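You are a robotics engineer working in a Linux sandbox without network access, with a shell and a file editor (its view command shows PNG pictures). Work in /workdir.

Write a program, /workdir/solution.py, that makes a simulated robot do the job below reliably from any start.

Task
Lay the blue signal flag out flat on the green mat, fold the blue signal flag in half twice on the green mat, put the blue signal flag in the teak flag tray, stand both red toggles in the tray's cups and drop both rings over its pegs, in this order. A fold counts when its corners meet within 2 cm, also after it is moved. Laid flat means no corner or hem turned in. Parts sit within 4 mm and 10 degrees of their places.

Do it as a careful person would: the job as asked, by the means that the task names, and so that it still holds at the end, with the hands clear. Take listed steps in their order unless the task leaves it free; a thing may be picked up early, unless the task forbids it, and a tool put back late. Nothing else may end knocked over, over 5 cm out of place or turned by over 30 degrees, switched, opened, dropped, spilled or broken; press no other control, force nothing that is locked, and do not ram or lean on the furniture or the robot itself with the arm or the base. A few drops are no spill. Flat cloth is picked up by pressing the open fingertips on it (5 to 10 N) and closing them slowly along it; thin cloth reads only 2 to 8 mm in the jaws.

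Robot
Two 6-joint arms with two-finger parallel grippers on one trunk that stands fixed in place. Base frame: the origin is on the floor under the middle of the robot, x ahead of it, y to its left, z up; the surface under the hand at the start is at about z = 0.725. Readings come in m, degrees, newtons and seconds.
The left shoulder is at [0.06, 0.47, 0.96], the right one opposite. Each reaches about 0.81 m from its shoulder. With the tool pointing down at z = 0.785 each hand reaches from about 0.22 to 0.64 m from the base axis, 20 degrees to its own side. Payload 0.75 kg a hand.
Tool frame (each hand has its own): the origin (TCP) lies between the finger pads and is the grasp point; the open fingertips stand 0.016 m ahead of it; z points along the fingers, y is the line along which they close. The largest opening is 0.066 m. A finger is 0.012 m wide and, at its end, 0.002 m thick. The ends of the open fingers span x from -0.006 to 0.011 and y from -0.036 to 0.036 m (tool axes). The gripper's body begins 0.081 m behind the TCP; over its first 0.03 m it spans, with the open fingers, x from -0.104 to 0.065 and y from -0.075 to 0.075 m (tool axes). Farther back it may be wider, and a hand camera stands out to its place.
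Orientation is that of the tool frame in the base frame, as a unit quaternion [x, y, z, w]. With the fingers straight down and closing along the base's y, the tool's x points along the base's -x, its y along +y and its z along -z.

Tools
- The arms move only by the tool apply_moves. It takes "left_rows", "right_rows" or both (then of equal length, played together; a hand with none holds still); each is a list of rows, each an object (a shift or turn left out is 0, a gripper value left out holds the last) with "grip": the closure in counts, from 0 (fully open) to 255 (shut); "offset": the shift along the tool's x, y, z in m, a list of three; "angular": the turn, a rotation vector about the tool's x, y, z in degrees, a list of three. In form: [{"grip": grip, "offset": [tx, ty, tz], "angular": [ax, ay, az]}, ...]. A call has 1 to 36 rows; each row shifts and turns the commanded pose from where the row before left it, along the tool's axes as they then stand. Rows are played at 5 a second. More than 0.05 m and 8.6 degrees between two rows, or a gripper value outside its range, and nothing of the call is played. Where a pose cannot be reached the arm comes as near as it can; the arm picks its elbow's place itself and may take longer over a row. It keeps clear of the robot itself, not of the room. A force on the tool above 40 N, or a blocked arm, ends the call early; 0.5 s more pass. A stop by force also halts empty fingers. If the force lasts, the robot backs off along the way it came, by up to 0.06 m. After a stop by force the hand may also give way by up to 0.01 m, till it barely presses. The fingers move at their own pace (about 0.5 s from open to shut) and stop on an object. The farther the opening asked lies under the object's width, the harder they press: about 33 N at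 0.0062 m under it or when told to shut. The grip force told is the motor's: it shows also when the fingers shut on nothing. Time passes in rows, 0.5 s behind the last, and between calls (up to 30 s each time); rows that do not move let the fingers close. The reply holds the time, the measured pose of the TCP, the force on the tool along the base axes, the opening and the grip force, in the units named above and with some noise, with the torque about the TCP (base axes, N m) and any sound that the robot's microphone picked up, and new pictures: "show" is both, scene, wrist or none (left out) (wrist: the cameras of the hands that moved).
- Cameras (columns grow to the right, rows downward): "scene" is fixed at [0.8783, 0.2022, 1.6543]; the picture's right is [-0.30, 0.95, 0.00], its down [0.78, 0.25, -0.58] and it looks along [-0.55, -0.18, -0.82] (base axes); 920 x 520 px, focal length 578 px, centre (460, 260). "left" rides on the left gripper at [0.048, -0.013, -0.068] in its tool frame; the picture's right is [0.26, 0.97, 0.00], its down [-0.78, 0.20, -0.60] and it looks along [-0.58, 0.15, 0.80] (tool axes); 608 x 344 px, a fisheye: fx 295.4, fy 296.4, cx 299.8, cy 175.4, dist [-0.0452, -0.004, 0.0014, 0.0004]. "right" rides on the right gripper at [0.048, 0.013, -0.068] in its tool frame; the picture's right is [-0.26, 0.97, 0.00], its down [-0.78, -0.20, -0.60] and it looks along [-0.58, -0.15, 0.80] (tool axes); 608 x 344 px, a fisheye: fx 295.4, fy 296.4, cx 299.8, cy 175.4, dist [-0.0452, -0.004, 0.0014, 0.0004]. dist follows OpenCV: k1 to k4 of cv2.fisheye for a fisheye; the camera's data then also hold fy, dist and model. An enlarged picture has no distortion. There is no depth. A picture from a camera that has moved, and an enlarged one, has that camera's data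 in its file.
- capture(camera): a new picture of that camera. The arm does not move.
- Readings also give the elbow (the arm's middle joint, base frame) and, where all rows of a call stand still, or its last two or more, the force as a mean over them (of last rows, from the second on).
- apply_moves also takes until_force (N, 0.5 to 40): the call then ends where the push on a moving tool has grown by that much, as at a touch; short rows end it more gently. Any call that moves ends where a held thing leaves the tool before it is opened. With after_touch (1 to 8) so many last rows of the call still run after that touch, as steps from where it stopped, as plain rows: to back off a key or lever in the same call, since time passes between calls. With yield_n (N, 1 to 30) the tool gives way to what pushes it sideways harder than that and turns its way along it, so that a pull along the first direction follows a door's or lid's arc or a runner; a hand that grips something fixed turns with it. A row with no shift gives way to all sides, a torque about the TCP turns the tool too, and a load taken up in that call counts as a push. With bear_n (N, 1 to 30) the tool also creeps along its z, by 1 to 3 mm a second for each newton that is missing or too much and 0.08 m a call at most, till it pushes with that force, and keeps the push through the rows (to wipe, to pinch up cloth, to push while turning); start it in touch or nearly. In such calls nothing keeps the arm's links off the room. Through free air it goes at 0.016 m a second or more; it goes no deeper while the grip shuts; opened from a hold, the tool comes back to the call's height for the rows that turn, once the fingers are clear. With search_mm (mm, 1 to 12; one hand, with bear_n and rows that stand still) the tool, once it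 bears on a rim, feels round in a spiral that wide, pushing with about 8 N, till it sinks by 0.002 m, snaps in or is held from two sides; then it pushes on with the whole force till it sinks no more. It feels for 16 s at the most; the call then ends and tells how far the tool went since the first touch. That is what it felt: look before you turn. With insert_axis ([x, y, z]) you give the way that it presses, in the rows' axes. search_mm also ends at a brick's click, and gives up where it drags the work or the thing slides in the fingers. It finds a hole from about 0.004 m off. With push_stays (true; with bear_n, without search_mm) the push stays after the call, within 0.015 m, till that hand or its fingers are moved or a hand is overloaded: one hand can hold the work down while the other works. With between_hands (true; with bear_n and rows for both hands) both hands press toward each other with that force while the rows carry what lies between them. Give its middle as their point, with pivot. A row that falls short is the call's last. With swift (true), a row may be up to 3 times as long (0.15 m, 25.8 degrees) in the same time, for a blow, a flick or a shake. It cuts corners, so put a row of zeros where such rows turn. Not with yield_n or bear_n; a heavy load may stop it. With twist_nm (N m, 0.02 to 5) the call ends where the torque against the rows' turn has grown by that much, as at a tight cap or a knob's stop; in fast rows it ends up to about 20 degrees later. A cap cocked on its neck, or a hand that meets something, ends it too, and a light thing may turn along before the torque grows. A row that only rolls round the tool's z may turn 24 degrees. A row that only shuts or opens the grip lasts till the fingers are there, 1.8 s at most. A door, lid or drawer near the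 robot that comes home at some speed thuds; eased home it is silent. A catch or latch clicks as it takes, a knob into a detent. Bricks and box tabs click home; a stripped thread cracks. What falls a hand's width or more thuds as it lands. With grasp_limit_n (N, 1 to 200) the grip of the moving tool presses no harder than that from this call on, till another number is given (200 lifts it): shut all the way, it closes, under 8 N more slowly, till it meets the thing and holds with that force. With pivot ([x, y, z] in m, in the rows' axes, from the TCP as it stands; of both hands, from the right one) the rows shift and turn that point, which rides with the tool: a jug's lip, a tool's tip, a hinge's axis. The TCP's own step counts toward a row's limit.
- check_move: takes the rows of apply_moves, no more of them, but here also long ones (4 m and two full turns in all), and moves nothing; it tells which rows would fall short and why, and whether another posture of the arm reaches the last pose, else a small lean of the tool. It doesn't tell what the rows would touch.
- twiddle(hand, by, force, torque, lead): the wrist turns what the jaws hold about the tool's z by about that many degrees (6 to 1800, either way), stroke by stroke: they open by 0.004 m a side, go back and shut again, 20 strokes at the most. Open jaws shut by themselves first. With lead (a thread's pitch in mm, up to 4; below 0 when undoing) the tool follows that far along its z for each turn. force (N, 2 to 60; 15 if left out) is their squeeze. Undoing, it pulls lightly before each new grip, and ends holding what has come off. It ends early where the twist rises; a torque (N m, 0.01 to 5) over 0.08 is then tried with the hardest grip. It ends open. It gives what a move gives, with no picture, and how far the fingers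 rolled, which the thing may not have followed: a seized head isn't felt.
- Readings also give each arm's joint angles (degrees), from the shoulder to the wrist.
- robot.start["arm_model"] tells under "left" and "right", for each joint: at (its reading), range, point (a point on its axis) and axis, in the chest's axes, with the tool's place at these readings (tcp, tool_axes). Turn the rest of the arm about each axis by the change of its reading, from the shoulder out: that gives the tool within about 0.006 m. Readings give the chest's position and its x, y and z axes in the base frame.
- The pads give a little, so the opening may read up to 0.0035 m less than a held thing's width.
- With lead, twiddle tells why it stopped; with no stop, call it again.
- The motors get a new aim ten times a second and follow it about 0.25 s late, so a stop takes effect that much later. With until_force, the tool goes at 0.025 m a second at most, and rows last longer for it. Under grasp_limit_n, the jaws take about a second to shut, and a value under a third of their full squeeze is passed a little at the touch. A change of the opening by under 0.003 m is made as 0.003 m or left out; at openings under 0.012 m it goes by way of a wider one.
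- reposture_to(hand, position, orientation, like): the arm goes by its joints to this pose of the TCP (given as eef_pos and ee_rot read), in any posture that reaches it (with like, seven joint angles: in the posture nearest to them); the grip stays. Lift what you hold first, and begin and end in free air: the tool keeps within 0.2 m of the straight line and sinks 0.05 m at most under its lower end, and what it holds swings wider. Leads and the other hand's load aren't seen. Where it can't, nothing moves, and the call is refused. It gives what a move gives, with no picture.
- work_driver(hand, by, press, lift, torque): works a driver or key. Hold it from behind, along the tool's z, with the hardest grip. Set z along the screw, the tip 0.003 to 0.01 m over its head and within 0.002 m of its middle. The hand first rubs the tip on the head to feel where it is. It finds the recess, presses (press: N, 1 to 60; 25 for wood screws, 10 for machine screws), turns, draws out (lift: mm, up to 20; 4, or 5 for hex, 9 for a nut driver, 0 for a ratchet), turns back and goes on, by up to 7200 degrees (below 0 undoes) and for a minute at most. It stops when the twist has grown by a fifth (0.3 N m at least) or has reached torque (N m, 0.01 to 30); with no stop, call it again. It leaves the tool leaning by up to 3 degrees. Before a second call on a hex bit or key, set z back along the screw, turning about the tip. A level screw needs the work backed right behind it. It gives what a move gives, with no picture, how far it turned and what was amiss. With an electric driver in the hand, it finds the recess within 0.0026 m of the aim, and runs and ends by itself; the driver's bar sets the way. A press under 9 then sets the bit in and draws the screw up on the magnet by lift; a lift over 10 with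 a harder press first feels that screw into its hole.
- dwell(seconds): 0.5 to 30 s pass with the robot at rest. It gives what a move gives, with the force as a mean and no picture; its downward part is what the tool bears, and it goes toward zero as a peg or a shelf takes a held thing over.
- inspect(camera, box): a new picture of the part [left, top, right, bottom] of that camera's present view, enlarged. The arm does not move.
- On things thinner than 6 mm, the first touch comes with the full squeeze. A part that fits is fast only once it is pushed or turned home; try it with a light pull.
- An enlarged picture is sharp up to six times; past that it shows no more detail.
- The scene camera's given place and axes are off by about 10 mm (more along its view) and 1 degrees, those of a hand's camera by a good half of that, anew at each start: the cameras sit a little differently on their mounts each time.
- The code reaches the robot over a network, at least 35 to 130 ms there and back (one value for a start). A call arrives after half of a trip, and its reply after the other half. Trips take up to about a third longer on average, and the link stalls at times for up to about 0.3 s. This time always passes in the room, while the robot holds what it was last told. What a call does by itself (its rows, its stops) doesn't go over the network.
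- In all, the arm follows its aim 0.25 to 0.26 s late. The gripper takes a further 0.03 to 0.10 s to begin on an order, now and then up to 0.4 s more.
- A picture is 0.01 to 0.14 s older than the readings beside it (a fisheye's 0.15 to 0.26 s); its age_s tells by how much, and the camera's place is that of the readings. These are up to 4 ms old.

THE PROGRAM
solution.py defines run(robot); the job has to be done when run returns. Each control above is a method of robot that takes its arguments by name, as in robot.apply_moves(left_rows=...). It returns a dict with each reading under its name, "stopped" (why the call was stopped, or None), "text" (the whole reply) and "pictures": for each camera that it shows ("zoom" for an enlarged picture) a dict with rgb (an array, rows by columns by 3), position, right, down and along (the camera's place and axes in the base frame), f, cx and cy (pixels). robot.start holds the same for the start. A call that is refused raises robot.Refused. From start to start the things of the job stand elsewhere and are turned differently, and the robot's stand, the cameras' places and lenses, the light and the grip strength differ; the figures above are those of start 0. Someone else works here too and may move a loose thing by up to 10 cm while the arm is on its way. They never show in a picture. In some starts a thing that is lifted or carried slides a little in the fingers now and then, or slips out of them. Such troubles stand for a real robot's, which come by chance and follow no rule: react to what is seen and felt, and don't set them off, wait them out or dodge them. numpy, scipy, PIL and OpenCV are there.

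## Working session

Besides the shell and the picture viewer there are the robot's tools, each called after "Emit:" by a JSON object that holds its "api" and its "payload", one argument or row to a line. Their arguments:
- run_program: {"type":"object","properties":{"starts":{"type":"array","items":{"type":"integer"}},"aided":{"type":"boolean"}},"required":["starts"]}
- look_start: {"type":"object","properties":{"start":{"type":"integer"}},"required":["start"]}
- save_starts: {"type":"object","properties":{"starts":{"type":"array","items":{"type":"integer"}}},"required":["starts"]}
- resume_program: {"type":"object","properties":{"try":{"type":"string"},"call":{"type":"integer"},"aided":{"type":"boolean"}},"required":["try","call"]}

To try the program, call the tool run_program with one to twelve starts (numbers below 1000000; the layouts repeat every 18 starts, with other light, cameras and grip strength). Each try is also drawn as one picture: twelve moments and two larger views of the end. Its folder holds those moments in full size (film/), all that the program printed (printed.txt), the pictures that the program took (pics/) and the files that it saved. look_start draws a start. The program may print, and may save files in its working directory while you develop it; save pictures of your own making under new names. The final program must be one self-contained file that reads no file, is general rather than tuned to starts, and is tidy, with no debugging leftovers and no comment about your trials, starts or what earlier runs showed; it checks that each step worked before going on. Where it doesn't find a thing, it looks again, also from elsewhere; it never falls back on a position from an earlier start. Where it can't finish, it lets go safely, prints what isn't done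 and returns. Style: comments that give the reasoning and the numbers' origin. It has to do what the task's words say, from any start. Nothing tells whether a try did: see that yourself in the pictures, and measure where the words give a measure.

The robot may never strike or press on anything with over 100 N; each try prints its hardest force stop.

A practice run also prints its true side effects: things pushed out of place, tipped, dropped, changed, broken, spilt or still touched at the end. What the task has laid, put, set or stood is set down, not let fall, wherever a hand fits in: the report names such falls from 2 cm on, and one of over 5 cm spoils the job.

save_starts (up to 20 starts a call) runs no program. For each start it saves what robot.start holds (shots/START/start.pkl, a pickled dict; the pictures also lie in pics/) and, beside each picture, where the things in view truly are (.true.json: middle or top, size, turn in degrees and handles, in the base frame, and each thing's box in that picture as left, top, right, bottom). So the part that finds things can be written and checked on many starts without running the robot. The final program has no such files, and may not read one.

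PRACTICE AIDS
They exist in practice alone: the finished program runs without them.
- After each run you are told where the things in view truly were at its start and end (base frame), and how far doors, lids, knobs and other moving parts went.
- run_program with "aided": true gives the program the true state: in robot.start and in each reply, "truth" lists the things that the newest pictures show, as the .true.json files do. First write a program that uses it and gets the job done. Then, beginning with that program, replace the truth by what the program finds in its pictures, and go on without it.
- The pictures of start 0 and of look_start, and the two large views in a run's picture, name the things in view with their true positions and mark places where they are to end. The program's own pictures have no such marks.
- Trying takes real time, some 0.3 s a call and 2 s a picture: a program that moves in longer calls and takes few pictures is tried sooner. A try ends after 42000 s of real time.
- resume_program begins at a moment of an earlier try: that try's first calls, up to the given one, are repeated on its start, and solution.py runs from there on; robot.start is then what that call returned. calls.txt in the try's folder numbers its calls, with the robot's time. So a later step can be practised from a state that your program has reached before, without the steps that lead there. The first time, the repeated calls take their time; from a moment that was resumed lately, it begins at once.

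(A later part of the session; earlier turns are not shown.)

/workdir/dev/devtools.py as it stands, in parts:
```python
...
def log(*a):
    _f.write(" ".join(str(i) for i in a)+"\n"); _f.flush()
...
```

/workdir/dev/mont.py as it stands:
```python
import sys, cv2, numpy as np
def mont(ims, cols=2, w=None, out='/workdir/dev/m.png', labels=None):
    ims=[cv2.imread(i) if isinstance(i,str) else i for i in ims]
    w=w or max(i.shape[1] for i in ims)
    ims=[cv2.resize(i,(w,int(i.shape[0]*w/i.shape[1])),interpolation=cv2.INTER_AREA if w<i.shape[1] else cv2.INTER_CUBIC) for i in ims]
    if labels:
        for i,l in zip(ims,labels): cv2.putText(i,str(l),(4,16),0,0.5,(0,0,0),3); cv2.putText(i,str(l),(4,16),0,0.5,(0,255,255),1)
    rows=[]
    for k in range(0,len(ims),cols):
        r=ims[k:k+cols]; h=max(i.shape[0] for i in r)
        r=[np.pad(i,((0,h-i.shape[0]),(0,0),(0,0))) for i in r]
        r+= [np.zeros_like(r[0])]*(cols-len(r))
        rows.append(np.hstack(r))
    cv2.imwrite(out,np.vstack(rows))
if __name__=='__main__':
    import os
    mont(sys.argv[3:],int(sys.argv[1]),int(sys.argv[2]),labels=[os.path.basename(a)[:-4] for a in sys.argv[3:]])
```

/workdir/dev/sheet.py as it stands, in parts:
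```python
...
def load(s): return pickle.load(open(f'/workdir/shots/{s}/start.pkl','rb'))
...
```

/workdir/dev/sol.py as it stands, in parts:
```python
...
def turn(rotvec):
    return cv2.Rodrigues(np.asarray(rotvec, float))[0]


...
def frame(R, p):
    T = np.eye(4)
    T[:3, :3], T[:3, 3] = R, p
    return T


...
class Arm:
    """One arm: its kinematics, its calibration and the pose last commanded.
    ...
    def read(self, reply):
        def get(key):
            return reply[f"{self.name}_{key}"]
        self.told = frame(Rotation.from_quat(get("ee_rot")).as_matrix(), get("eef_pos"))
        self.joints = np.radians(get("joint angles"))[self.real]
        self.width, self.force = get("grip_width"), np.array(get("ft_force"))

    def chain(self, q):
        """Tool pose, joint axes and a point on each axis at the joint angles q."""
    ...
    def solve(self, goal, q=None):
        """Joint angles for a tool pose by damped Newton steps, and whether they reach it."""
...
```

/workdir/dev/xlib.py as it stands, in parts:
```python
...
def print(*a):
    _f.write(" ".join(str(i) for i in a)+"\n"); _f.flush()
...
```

```bash
cd /workdir; cat > dev/last.sh <<'E'
#!/bin/bash
# last.sh cols width : montage of the newest run's snaps, and its log
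D=$(ls -dt /workdir/runs/*/ | head -1); echo $D; cat $D/log.txt | cut -c1-220; python3 /workdir/dev/mont.py ${1:-3} ${2:-560} $D/s*.jpg
E
chmod +x dev/last.sh; dev/last.sh
```

```text
/workdir/runs/005_start0/
mat [0.4207 0.0064 0.0086] [0.0057 0.0014]
   flag  [[0.277, 0.141, 0.725], [0.268, -0.113, 0.736], [0.568, -0.105, 0.725], [0.572, 0.09, 0.727]] open 0.63 top 0.755
above    l t23.8 tip [0.332  0.1292 0.7616] err [7.  7.2 6.5] F [0.7 9.1 1.8] w 0.0659 0.0 
above    r t23.8 tip [ 0.3256 -0.0993  0.7602] err [ 7.  -3.9  5.2] F [-0.2 -8.9  2.9] w 0.0659 0.1 
  settle l [ -7.   -7.2 -11.5] [-0.1  0.4 -0.9]
  settle r [ -6.9   3.9 -10.2] [-0.1  0.3  0.4]
  settle l [-3.9 -7.5 -0.7] [-0.8 -0.1 -0.8]
  settle r [-4.   6.   0.2] [ 0.6 -0.1  0.4]
  settle l [-3.3 -7.3  3.5] [-0.8 -0.4 -0.8]
  settle r [-2.5  6.8  3.7] [ 0.9 -0.4  0.7]
  settle l [-3.3 -7.2  3.7] [-0.8 -0.2 -0.8]
  settle r [-2.4  7.   3.9] [ 0.9 -0.4  0.7]
  settle l [-3.5 -7.1  3.8] [-0.8 -0.4 -0.8]
  settle r [-2.4  6.7  4.1] [ 0.9 -0.6  0.8]
  settle l [-3.5 -6.9  3.8] [-0.8 -0.2 -0.8]
  settle r [-2.4  6.9  4.1] [ 0.9 -0.4  0.7]
  settle l [-3.4 -6.9  3.8] [-0.8 -0.2 -0.8]
  settle r [-2.5  6.8  4.3] [ 0.8 -0.4  0.6]
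  settle l [-3.3 -6.9  3.7] [-0.6 -0.2 -0.8]
  settle r [-2.4  6.9  4.3] [ 0.8 -0.3  0.6]
settled  l t31.7 tip [0.3279 0.129  0.7464] err [ 10.4  22.  -11.8] F [ 2.5 24.  -0.7] w 0.0659 0.0 
settled  r t31.7 tip [ 0.3206 -0.1025  0.7457] err [  7.7 -22.  -13.7] F [ -0.1 -24.8  -2.8] w 0.0659 0.0 
down     l t33.6 tip [0.3309 0.1266 0.7337] err [5.9 4.7 5.6] F [ 1.5 13.   2.9] w 0.0659 0.0 
down     r t33.6 tip [ 0.3241 -0.101   0.733 ] err [ 5.5 -5.6  4.9] F [-0.5 -9.7  0.5] w 0.0659 0.0 
bear     l t35.7 tip [0.3319 0.125  0.7248] err [ 6.9  3.3 -3.2] F [-0.3 14.5 10.2] w 0.0659 0.2 
bear     r t35.7 tip [ 0.324  -0.1011  0.7252] err [ 5.6 -5.7 -2.9] F [ -0.4 -10.9  11.5] w 0.0659 0.1 
02, 0.0001, 1.0]]
stops so far: 1, the hardest at 40 N
bear     l t37.9 tip [0.332  0.1248 0.7247] err [ 7.   3.1 -3.3] F [-0.3 14.3  8.8] w 0.0659 0.1 
bear     r t37.9 tip [ 0.3238 -0.1013  0.7252] err [ 5.4 -5.9 -2.9] F [ 1.  -9.   8.3] w 0.0659 0.1 
01, 0.0001, 1.0]]
stops so far: 1, the hardest at 40 N
shut     l t45.1 tip [0.3319 0.1246 0.7243] err [ 7.   2.9 -3.7] F [-0.5 13.9 10.3] w 0.0015 32.9 
shut     r t45.1 tip [ 0.3232 -0.1018  0.725 ] err [ 4.8 -6.3 -3.1] F [ -1.8 -14.3   9.8] w 0.0015 33.0 
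   flag  [[0.31, 0.139, 0.725], [0.299, -0.117, 0.727], [0.529, -0.15, 0.725], [0.563, 0.089, 0.735]] open 0.63 top 0.761
lift     l t46.5 tip [0.3275 0.1268 0.7246] err [  2.7   4.8 -18.4] F [2.  3.4 1. ] w 0.0015 33.1 
lift     r t46.5 tip [ 0.3198 -0.1039  0.7251] err [  1.4  -8.1 -17.8] F [ 1.5 -4.4 -2.3] w 0.0015 32.9 
lift     l t47.7 tip [0.3244 0.1291 0.7342] err [ -0.4   6.8 -23.8] F [ 2.4  3.5 -2.4] w 0.0015 33.1 
lift     r t47.7 tip [ 0.3169 -0.1052  0.7343] err [ -1.6  -9.1 -23.5] F [ 3.1 -4.6 -3.9] w 0.0015 33.1 
lift     l t48.9 tip [0.325  0.1293 0.7486] err [  0.    7.  -24.5] F [ 3.   1.6 -2.2] w 0.0015 33.0 
lift     r t48.9 tip [ 0.3171 -0.1049  0.749 ] err [ -1.6  -8.8 -23.8] F [ 0.7 -3.4 -3.5] w 0.0015 32.8 
lift     l t50.0 tip [0.3238 0.1295 0.7633] err [ -1.3   7.2 -24.9] F [ 0.3  1.9 -2.4] w 0.0015 33.2 
lift     r t50.0 tip [ 0.3162 -0.1051  0.7637] err [ -2.7  -8.9 -24.1] F [ 0.7 -3.6 -4.1] w 0.0015 32.8 
   flag  [[0.303, 0.145, 0.767], [0.294, -0.122, 0.752], [0.513, -0.16, 0.725], [0.551, 0.088, 0.731]] open 0.65 top 0.781
pull     l t51.6 tip [0.3223 0.1352 0.7649] err [-1.5 -6.2  1.6] F [ 3.6 -4.4 -2.1] w 0.0015 33.4 
pull     r t51.6 tip [ 0.3162 -0.1103  0.7691] err [-0.4  6.6  5.2] F [ 2.9  6.  -1.8] w 0.0015 32.8 
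   flag  [[0.302, 0.151, 0.769], [0.297, -0.127, 0.754], [0.511, -0.162, 0.725], [0.547, 0.088, 0.733]] open 0.66 top 0.784
pull     l t52.7 tip [0.322  0.1479 0.7658] err [-1.9 -5.5  2.4] F [ 3.9 -4.9 -3.4] w 0.0015 33.5 
pull     r t52.7 tip [ 0.3162 -0.1224  0.7698] err [-0.6  6.6  5.8] F [ 3.6  4.6 -2. ] w 0.0015 32.8 
   flag  [[0.302, 0.161, 0.754], [0.297, -0.139, 0.755], [0.512, -0.167, 0.725], [0.543, 0.086, 0.733]] open 0.69 top 0.785
pull     l t53.9 tip [0.3214 0.1589 0.7667] err [-2.5 -6.6  3.3] F [ 2.7 -5.3 -2.5] w 0.0015 33.1 
pull     r t53.9 tip [ 0.3167 -0.1336  0.7692] err [-0.2  7.5  5.1] F [ 4.   4.8 -2. ] w 0.0015 32.9 
   flag  [[0.302, 0.173, 0.756], [0.296, -0.15, 0.756], [0.513, -0.172, 0.725], [0.54, 0.085, 0.735]] open 0.73 top 0.784
pull     l t55.1 tip [0.3214 0.1715 0.766 ] err [-2.5 -6.   2.5] F [ 3.1 -4.7 -1.8] w 0.0015 32.9 
pull     r t55.1 tip [ 0.3167 -0.1463  0.7697] err [-0.5  7.   5.6] F [ 3.7  5.1 -1.7] w 0.0015 33.1 
   flag  [[0.299, 0.185, 0.764], [0.289, -0.161, 0.769], [0.512, -0.194, 0.725], [0.543, 0.102, 0.741]] open 0.79 top 0.785
pull     l t56.2 tip [0.3216 0.1842 0.766 ] err [-2.4 -5.3  2.5] F [ 3.8 -4.3 -2.7] w 0.0015 33.2 
pull     r t56.2 tip [ 0.3183 -0.1577  0.7698] err [0.9 7.7 5.6] F [ 4.   4.6 -2.5] w 0.0015 32.4 
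   flag  [[0.302, 0.197, 0.759], [0.293, -0.166, 0.777], [0.515, -0.193, 0.725], [0.544, 0.118, 0.742]] open 0.75 top 0.785
pull     l t57.4 tip [0.3217 0.1932 0.7655] err [-2.3 -8.3  1.9] F [ 3.1 -4.7 -3.3] w 0.0015 32.9 
pull     r t57.4 tip [ 0.3173 -0.1684  0.7707] err [-0.4  9.1  6.4] F [ 3.7  6.4 -2.1] w 0.0015 32.5 
   flag  [[0.314, 0.195, 0.764], [0.292, -0.166, 0.762], [0.502, -0.183, 0.725], [0.526, 0.144, 0.739]] open 0.66 top 0.786
```

View /workdir/dev/m.png

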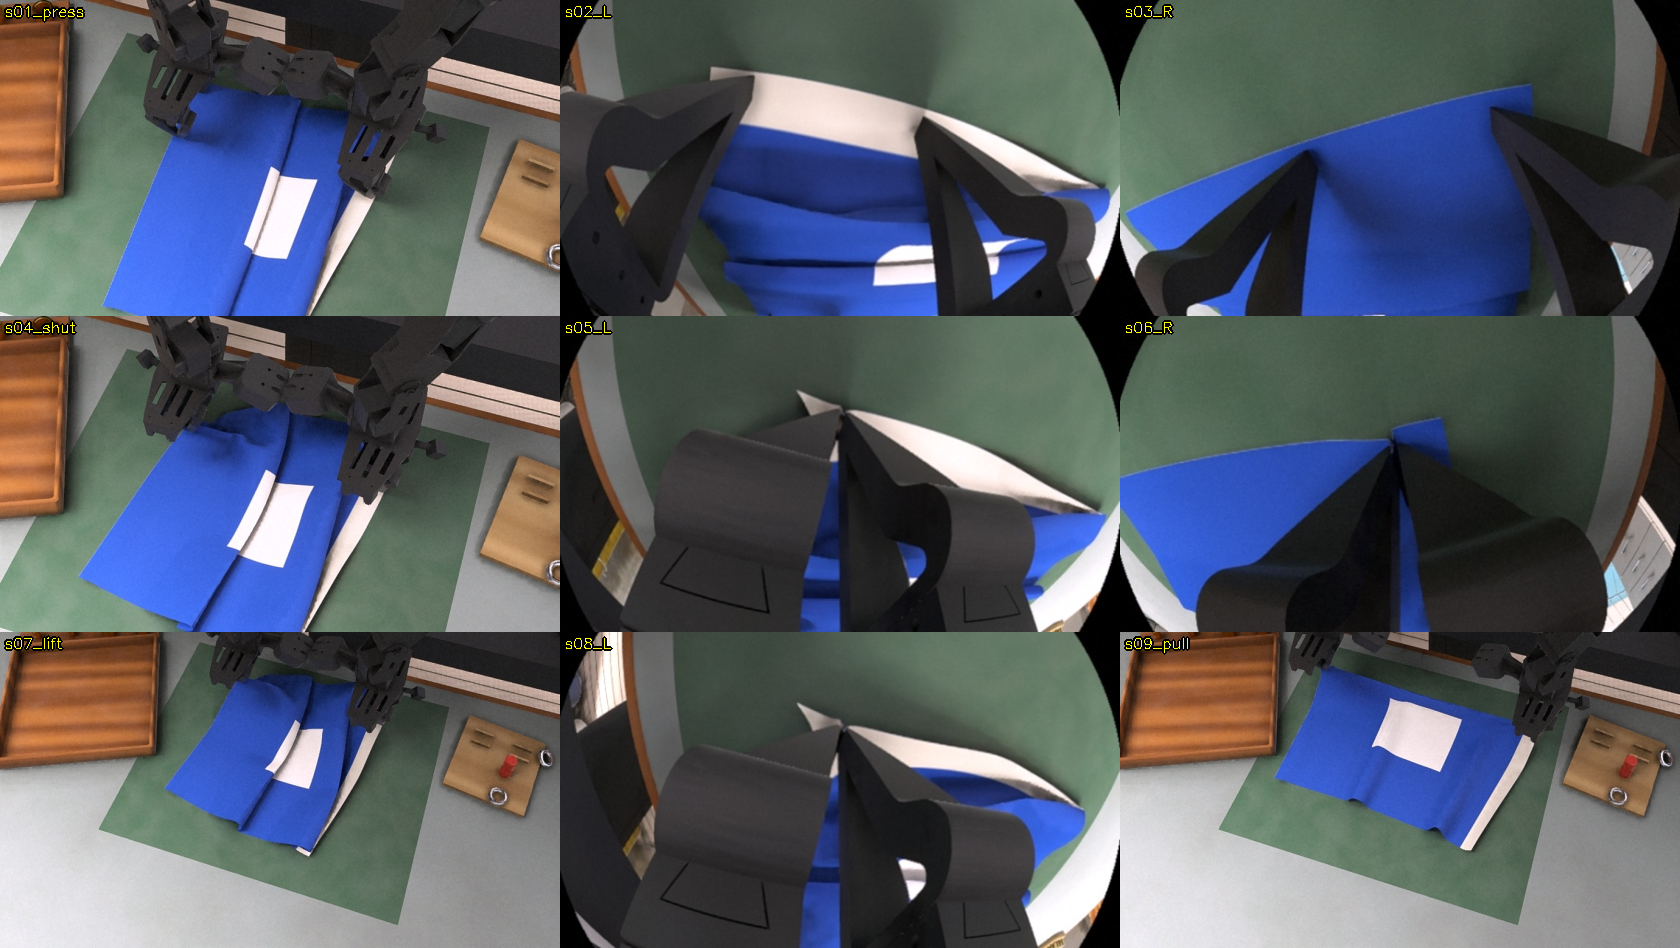

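```bash
cd /workdir/runs; ls -l --time-style=full-iso 005_start0/*.jpg 005_start0/*.pkl 005_start0/solution.py 005_start0/film.png| awk '{print $7,$9}' | cut -c1-8,19- ; for d in 003_* 004_*; do ls -l --time-style=full-iso $d/solution.py $d/*.pkl $d/film.png | awk '{printf "%s %s  ", substr($7,1,8),$9}'; echo; done; cat 005_start0/calls.txt | tr '\n' ';'
```

```text
18:05:47 005_start0/cal.pkl
00:00:00 005_start0/film.png
18:08:11 005_start0/s01_press.jpg
18:08:14 005_start0/s02_L.jpg
18:08:17 005_start0/s03_R.jpg
18:09:53 005_start0/s04_shut.jpg
18:09:55 005_start0/s05_L.jpg
18:09:57 005_start0/s06_R.jpg
18:10:43 005_start0/s07_lift.jpg
18:10:47 005_start0/s08_L.jpg
18:11:52 005_start0/s09_pull.jpg
18:04:05 005_start0/solution.py
00:00:00 003_start0/film.png  17:49:27 003_start0/log.pkl  17:44:14 003_start0/solution.py  
00:00:00 003_start11/film.png  17:49:24 003_start11/log.pkl  17:44:15 003_start11/solution.py  
00:00:00 003_start3/film.png  17:49:15 003_start3/log.pkl  17:44:13 003_start3/solution.py  
00:00:00 003_start9/film.png  17:49:11 003_start9/log.pkl  17:44:19 003_start9/solution.py  
00:00:00 004_start0/film.png  17:58:16 004_start0/rec.pkl  17:56:43 004_start0/solution.py  
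00:00:00 004_start10/film.png  17:58:24 004_start10/rec.pkl  17:56:42 004_start10/solution.py  
00:00:00 004_start12/film.png  17:58:19 004_start12/rec.pkl  17:56:43 004_start12/solution.py  
00:00:00 004_start14/film.png  17:58:19 004_start14/rec.pkl  17:56:43 004_start14/solution.py  
00:00:00 004_start5/film.png  17:58:12 004_start5/rec.pkl  17:56:37 004_start5/solution.py  
00:00:00 004_start7/film.png  17:58:18 004_start7/rec.pkl  17:56:43 004_start7/solution.py  
1 1.9 s apply_moves;2 4.2 s apply_moves;3 7.3 s apply_moves;4 10.7 s apply_moves;5 12.9 s apply_moves;6 15.1 s apply_moves;7 17.7 s apply_moves;8 22.4 s apply_moves;9 23.8 s apply_moves;10 24.8 s apply_moves;11 25.8 s apply_moves;12 26.7 s apply_moves;13 27.8 s apply_moves;14 28.8 s apply_moves;15 29.7 s apply_moves;16 30.7 s apply_moves;17 31.7 s apply_moves;18 33.6 s apply_moves;19 35.7 s apply_moves;20 37.9 s apply_moves;21 38.0 s inspect;22 38.0 s capture;23 38.1 s capture;24 45.1 s apply_moves;25 45.2 s inspect;26 45.2 s capture;27 45.3 s capture;28 46.5 s apply_moves;29 47.7 s apply_moves;30 48.9 s apply_moves;31 50.0 s apply_moves;32 50.1 s inspect;33 50.4 s capture;34 51.6 s apply_moves;35 52.7 s apply_moves;36 53.9 s apply_moves;37 55.1 s apply_moves;38 56.2 s apply_moves;39 57.4 s apply_moves;40 57.5 s inspect;
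```

View /workdir/runs/005_start0/s01_press.jpg

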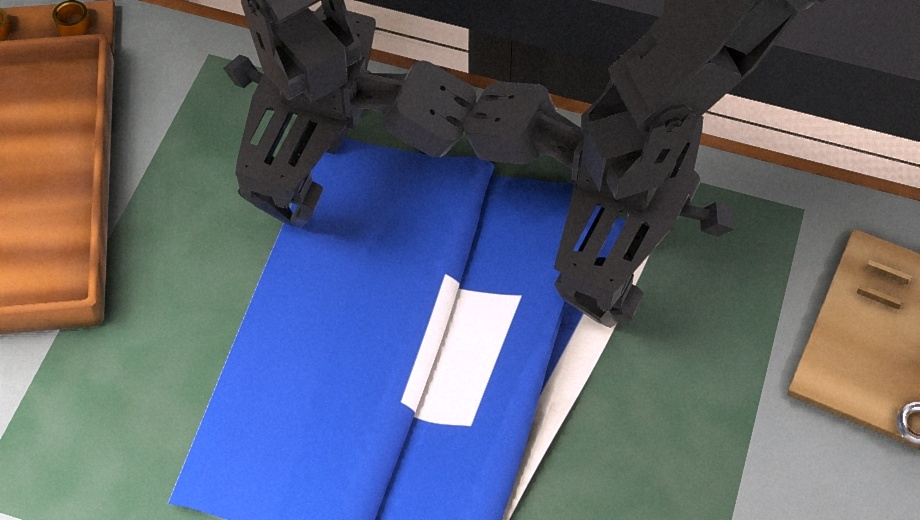

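```bash
cd /workdir/dev; cat > stiff.py <<'E'
from sol import *
import pickle
np.set_printoptions(suppress=True,linewidth=200,precision=2)
rows=[]
for s in (0,7,10,12,14,5):
    st,calls=pickle.load(open(f'../runs/004_start{s}/rec.pkl','rb'))
    for n in ('left','right'):
        a=Arm(n,st); cmd=a.told; qc=a.solve(cmd)[0]
        for name,k,r in calls:
            if name!='apply_moves': continue
            Q=[qc]
            for row in k[n+'_rows']:
                cmd=cmd@frame(turn(np.radians(row['angular'])),row['offset']); qc=a.solve(cmd,qc)[0]; Q.append(qc)
            a.read(r); q=a.solve(a.told)[0]; T,ax,pt=a.chain(q)
            J=np.c_[np.cross(ax,T[:3,3]-pt),ax]
            F=np.array(r.get(n+'_mean force',r[n+'_ft_force']))
            tau=J@np.r_[F,r[n+'_wrist_torque']]
            rows.append((s,n,qc-q,tau,np.sign(Q[-4]-Q[-6]),q))
E_=np.array([r[2] for r in rows]);T_=np.array([r[3] for r in rows]);S_=np.array([r[4] for r in rows])
for j in range(6):
    A=np.c_[E_[:,j],np.ones(len(E_))];c=np.linalg.lstsq(A,T_[:,j],rcond=None)[0]
    print(j,'k',c,'res',np.std(A@c-T_[:,j]).round(3),'err deg +',np.degrees(np.percentile(E_[S_[:,j]>0,j],[10,50,90])),'-',np.degrees(np.percentile(E_[S_[:,j]<0,j],[10,50,90])))
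for r in rows[:14]+rows[56:63]: print(r[0],r[1][0],np.degrees(r[2]),r[3],r[4].astype(int))
E
python3 stiff.py
```

```text
0 k [-1.66 -0.06] res 0.15 err deg + [-0.02  0.17  0.29] - [-0.28 -0.09  0.91]
1 k [0.26 0.14] res 0.324 err deg + [-0.44  0.63  1.11] - [-6.06 -1.07 -0.7 ]
2 k [ 0.31 -0.35] res 1.381 err deg + [-0.02  0.31  0.59] - [-4.04 -0.48  0.89]
3 k [-0.    0.03] res 0.068 err deg + [-5.49 -0.12  0.56] - [-0.74 -0.31  0.15]
4 k [-0.31 -0.14] res 0.896 err deg + [-0.06  0.23  5.32] - [-0.57 -0.31  1.19]
5 k [-0.01 -0.  ] res 0.036 err deg + [-0.16  0.39  8.84] - [-0.45 -0.04  2.27]
0 l [-0.16 -1.16  0.12  0.15  0.46 -0.2 ] [-0.07 -0.13 -1.87  0.06 -1.41  0.02] [-1 -1  1  1  1 -1]
0 l [ 0.22 -0.23  0.6   0.06 -0.74  0.14] [-0.2   0.08 -0.76 -0.08 -0.39 -0.06] [ 1  1  1  1 -1  1]
0 l [ 0.02 -0.94  0.66  0.11 -0.57 -0.47] [-0.    0.2  -1.45 -0.05 -0.68  0.05] [ 1 -1  1 -1 -1 -1]
0 l [-0.17  1.04 -0.47  0.03 -0.06 -0.46] [-0.05  0.43  1.84  0.08  1.04  0.05] [-1  1 -1 -1  1 -1]
0 l [-0.05  1.41 -1.48 -0.21  0.94  0.27] [-0.1   0.55  1.93  0.16  1.42 -0.02] [-1  1 -1 -1  1  1]
0 l [-0.14 -1.18  0.47 -0.55 -0.72  0.4 ] [-0.1   0.17 -1.36 -0.01 -0.83 -0.05] [-1 -1  1  1 -1 -1]
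0 l [-0.1  -0.47  0.12 -0.99  0.03  0.91] [-0.13  0.07 -1.28  0.11 -0.88  0.01] [-1 -1  1  1  1  1]
0 r [-0.2   0.63  0.15  0.26  0.06 -0.32] [ 0.22 -0.01  0.74 -0.01  0.45 -0.02] [-1  1 -1  1  1 -1]
0 r [-0.04 -0.4   0.24  0.33  0.22 -0.17] [-0.27 -0.3  -1.32 -0.05 -0.61 -0.06] [ 1  1  1  1 -1  1]
0 r [ 0.27 -1.07  0.57 -0.21 -0.31 -0.15] [-0.03  0.16 -1.5  -0.09 -0.66  0.02] [ 1 -1  1 -1 -1 -1]
0 r [-0.06  0.62 -0.54 -0.32  0.3  -0.03] [0.05 0.56 1.94 0.07 1.07 0.03] [-1  1 -1 -1  1 -1]
0 r [-0.21  0.68 -0.68 -0.25  0.51  0.38] [-0.11  0.71  2.    0.12  1.43 -0.04] [-1  1 -1 -1  1  1]
0 r [ 0.12 -1.28  0.44 -0.68 -0.45  0.51] [-0.04  0.06 -1.55  0.09 -0.86 -0.01] [-1 -1  1  1 -1 -1]
0 r [-0.16 -1.01  0.86 -0.2  -0.33  0.47] [-0.09 -0.06 -1.58  0.12 -1.01 -0.03] [-1 -1  1  1 -1  1]
14 l [-0.09 -1.42  0.25  0.23  0.07 -0.1 ] [-0.27 -0.34 -1.91 -0.01 -1.73  0.03] [-1 -1  1  1  1 -1]
14 l [ 0.2  -1.02  0.31 -0.1  -0.35  0.14] [-0.22  0.34 -1.01  0.05 -0.77  0.02] [ 1 -1  1 -1 -1  1]
14 l [ 0.18 -1.    0.48 -0.39 -0.42 -0.  ] [ 0.08  0.43 -1.   -0.02 -0.64  0.05] [ 1 -1  1 -1 -1 -1]
14 l [-0.1   0.98 -0.74 -0.33  0.5  -0.43] [-0.01  0.49  1.78  0.1   1.23  0.05] [-1  1 -1 -1  1 -1]
14 l [-1.18 -2.54  2.32 -0.99  2.25  6.6 ] [ 0.5  -0.17  0.33  0.15  0.72 -0.01] [-1  1 -1 -1  1  1]
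14 l [  1.7   -7.2   -0.97 -11.9    7.54  18.42] [-0.16  0.49 -1.01 -0.02 -0.67 -0.04] [-1 -1  1  1 -1 -1]
14 l [  3.97 -10.27   0.23 -10.82   6.86  23.12] [-0.1   0.18 -1.21  0.08 -0.67 -0.06] [ 1 -1  1  1 -1  1]
```

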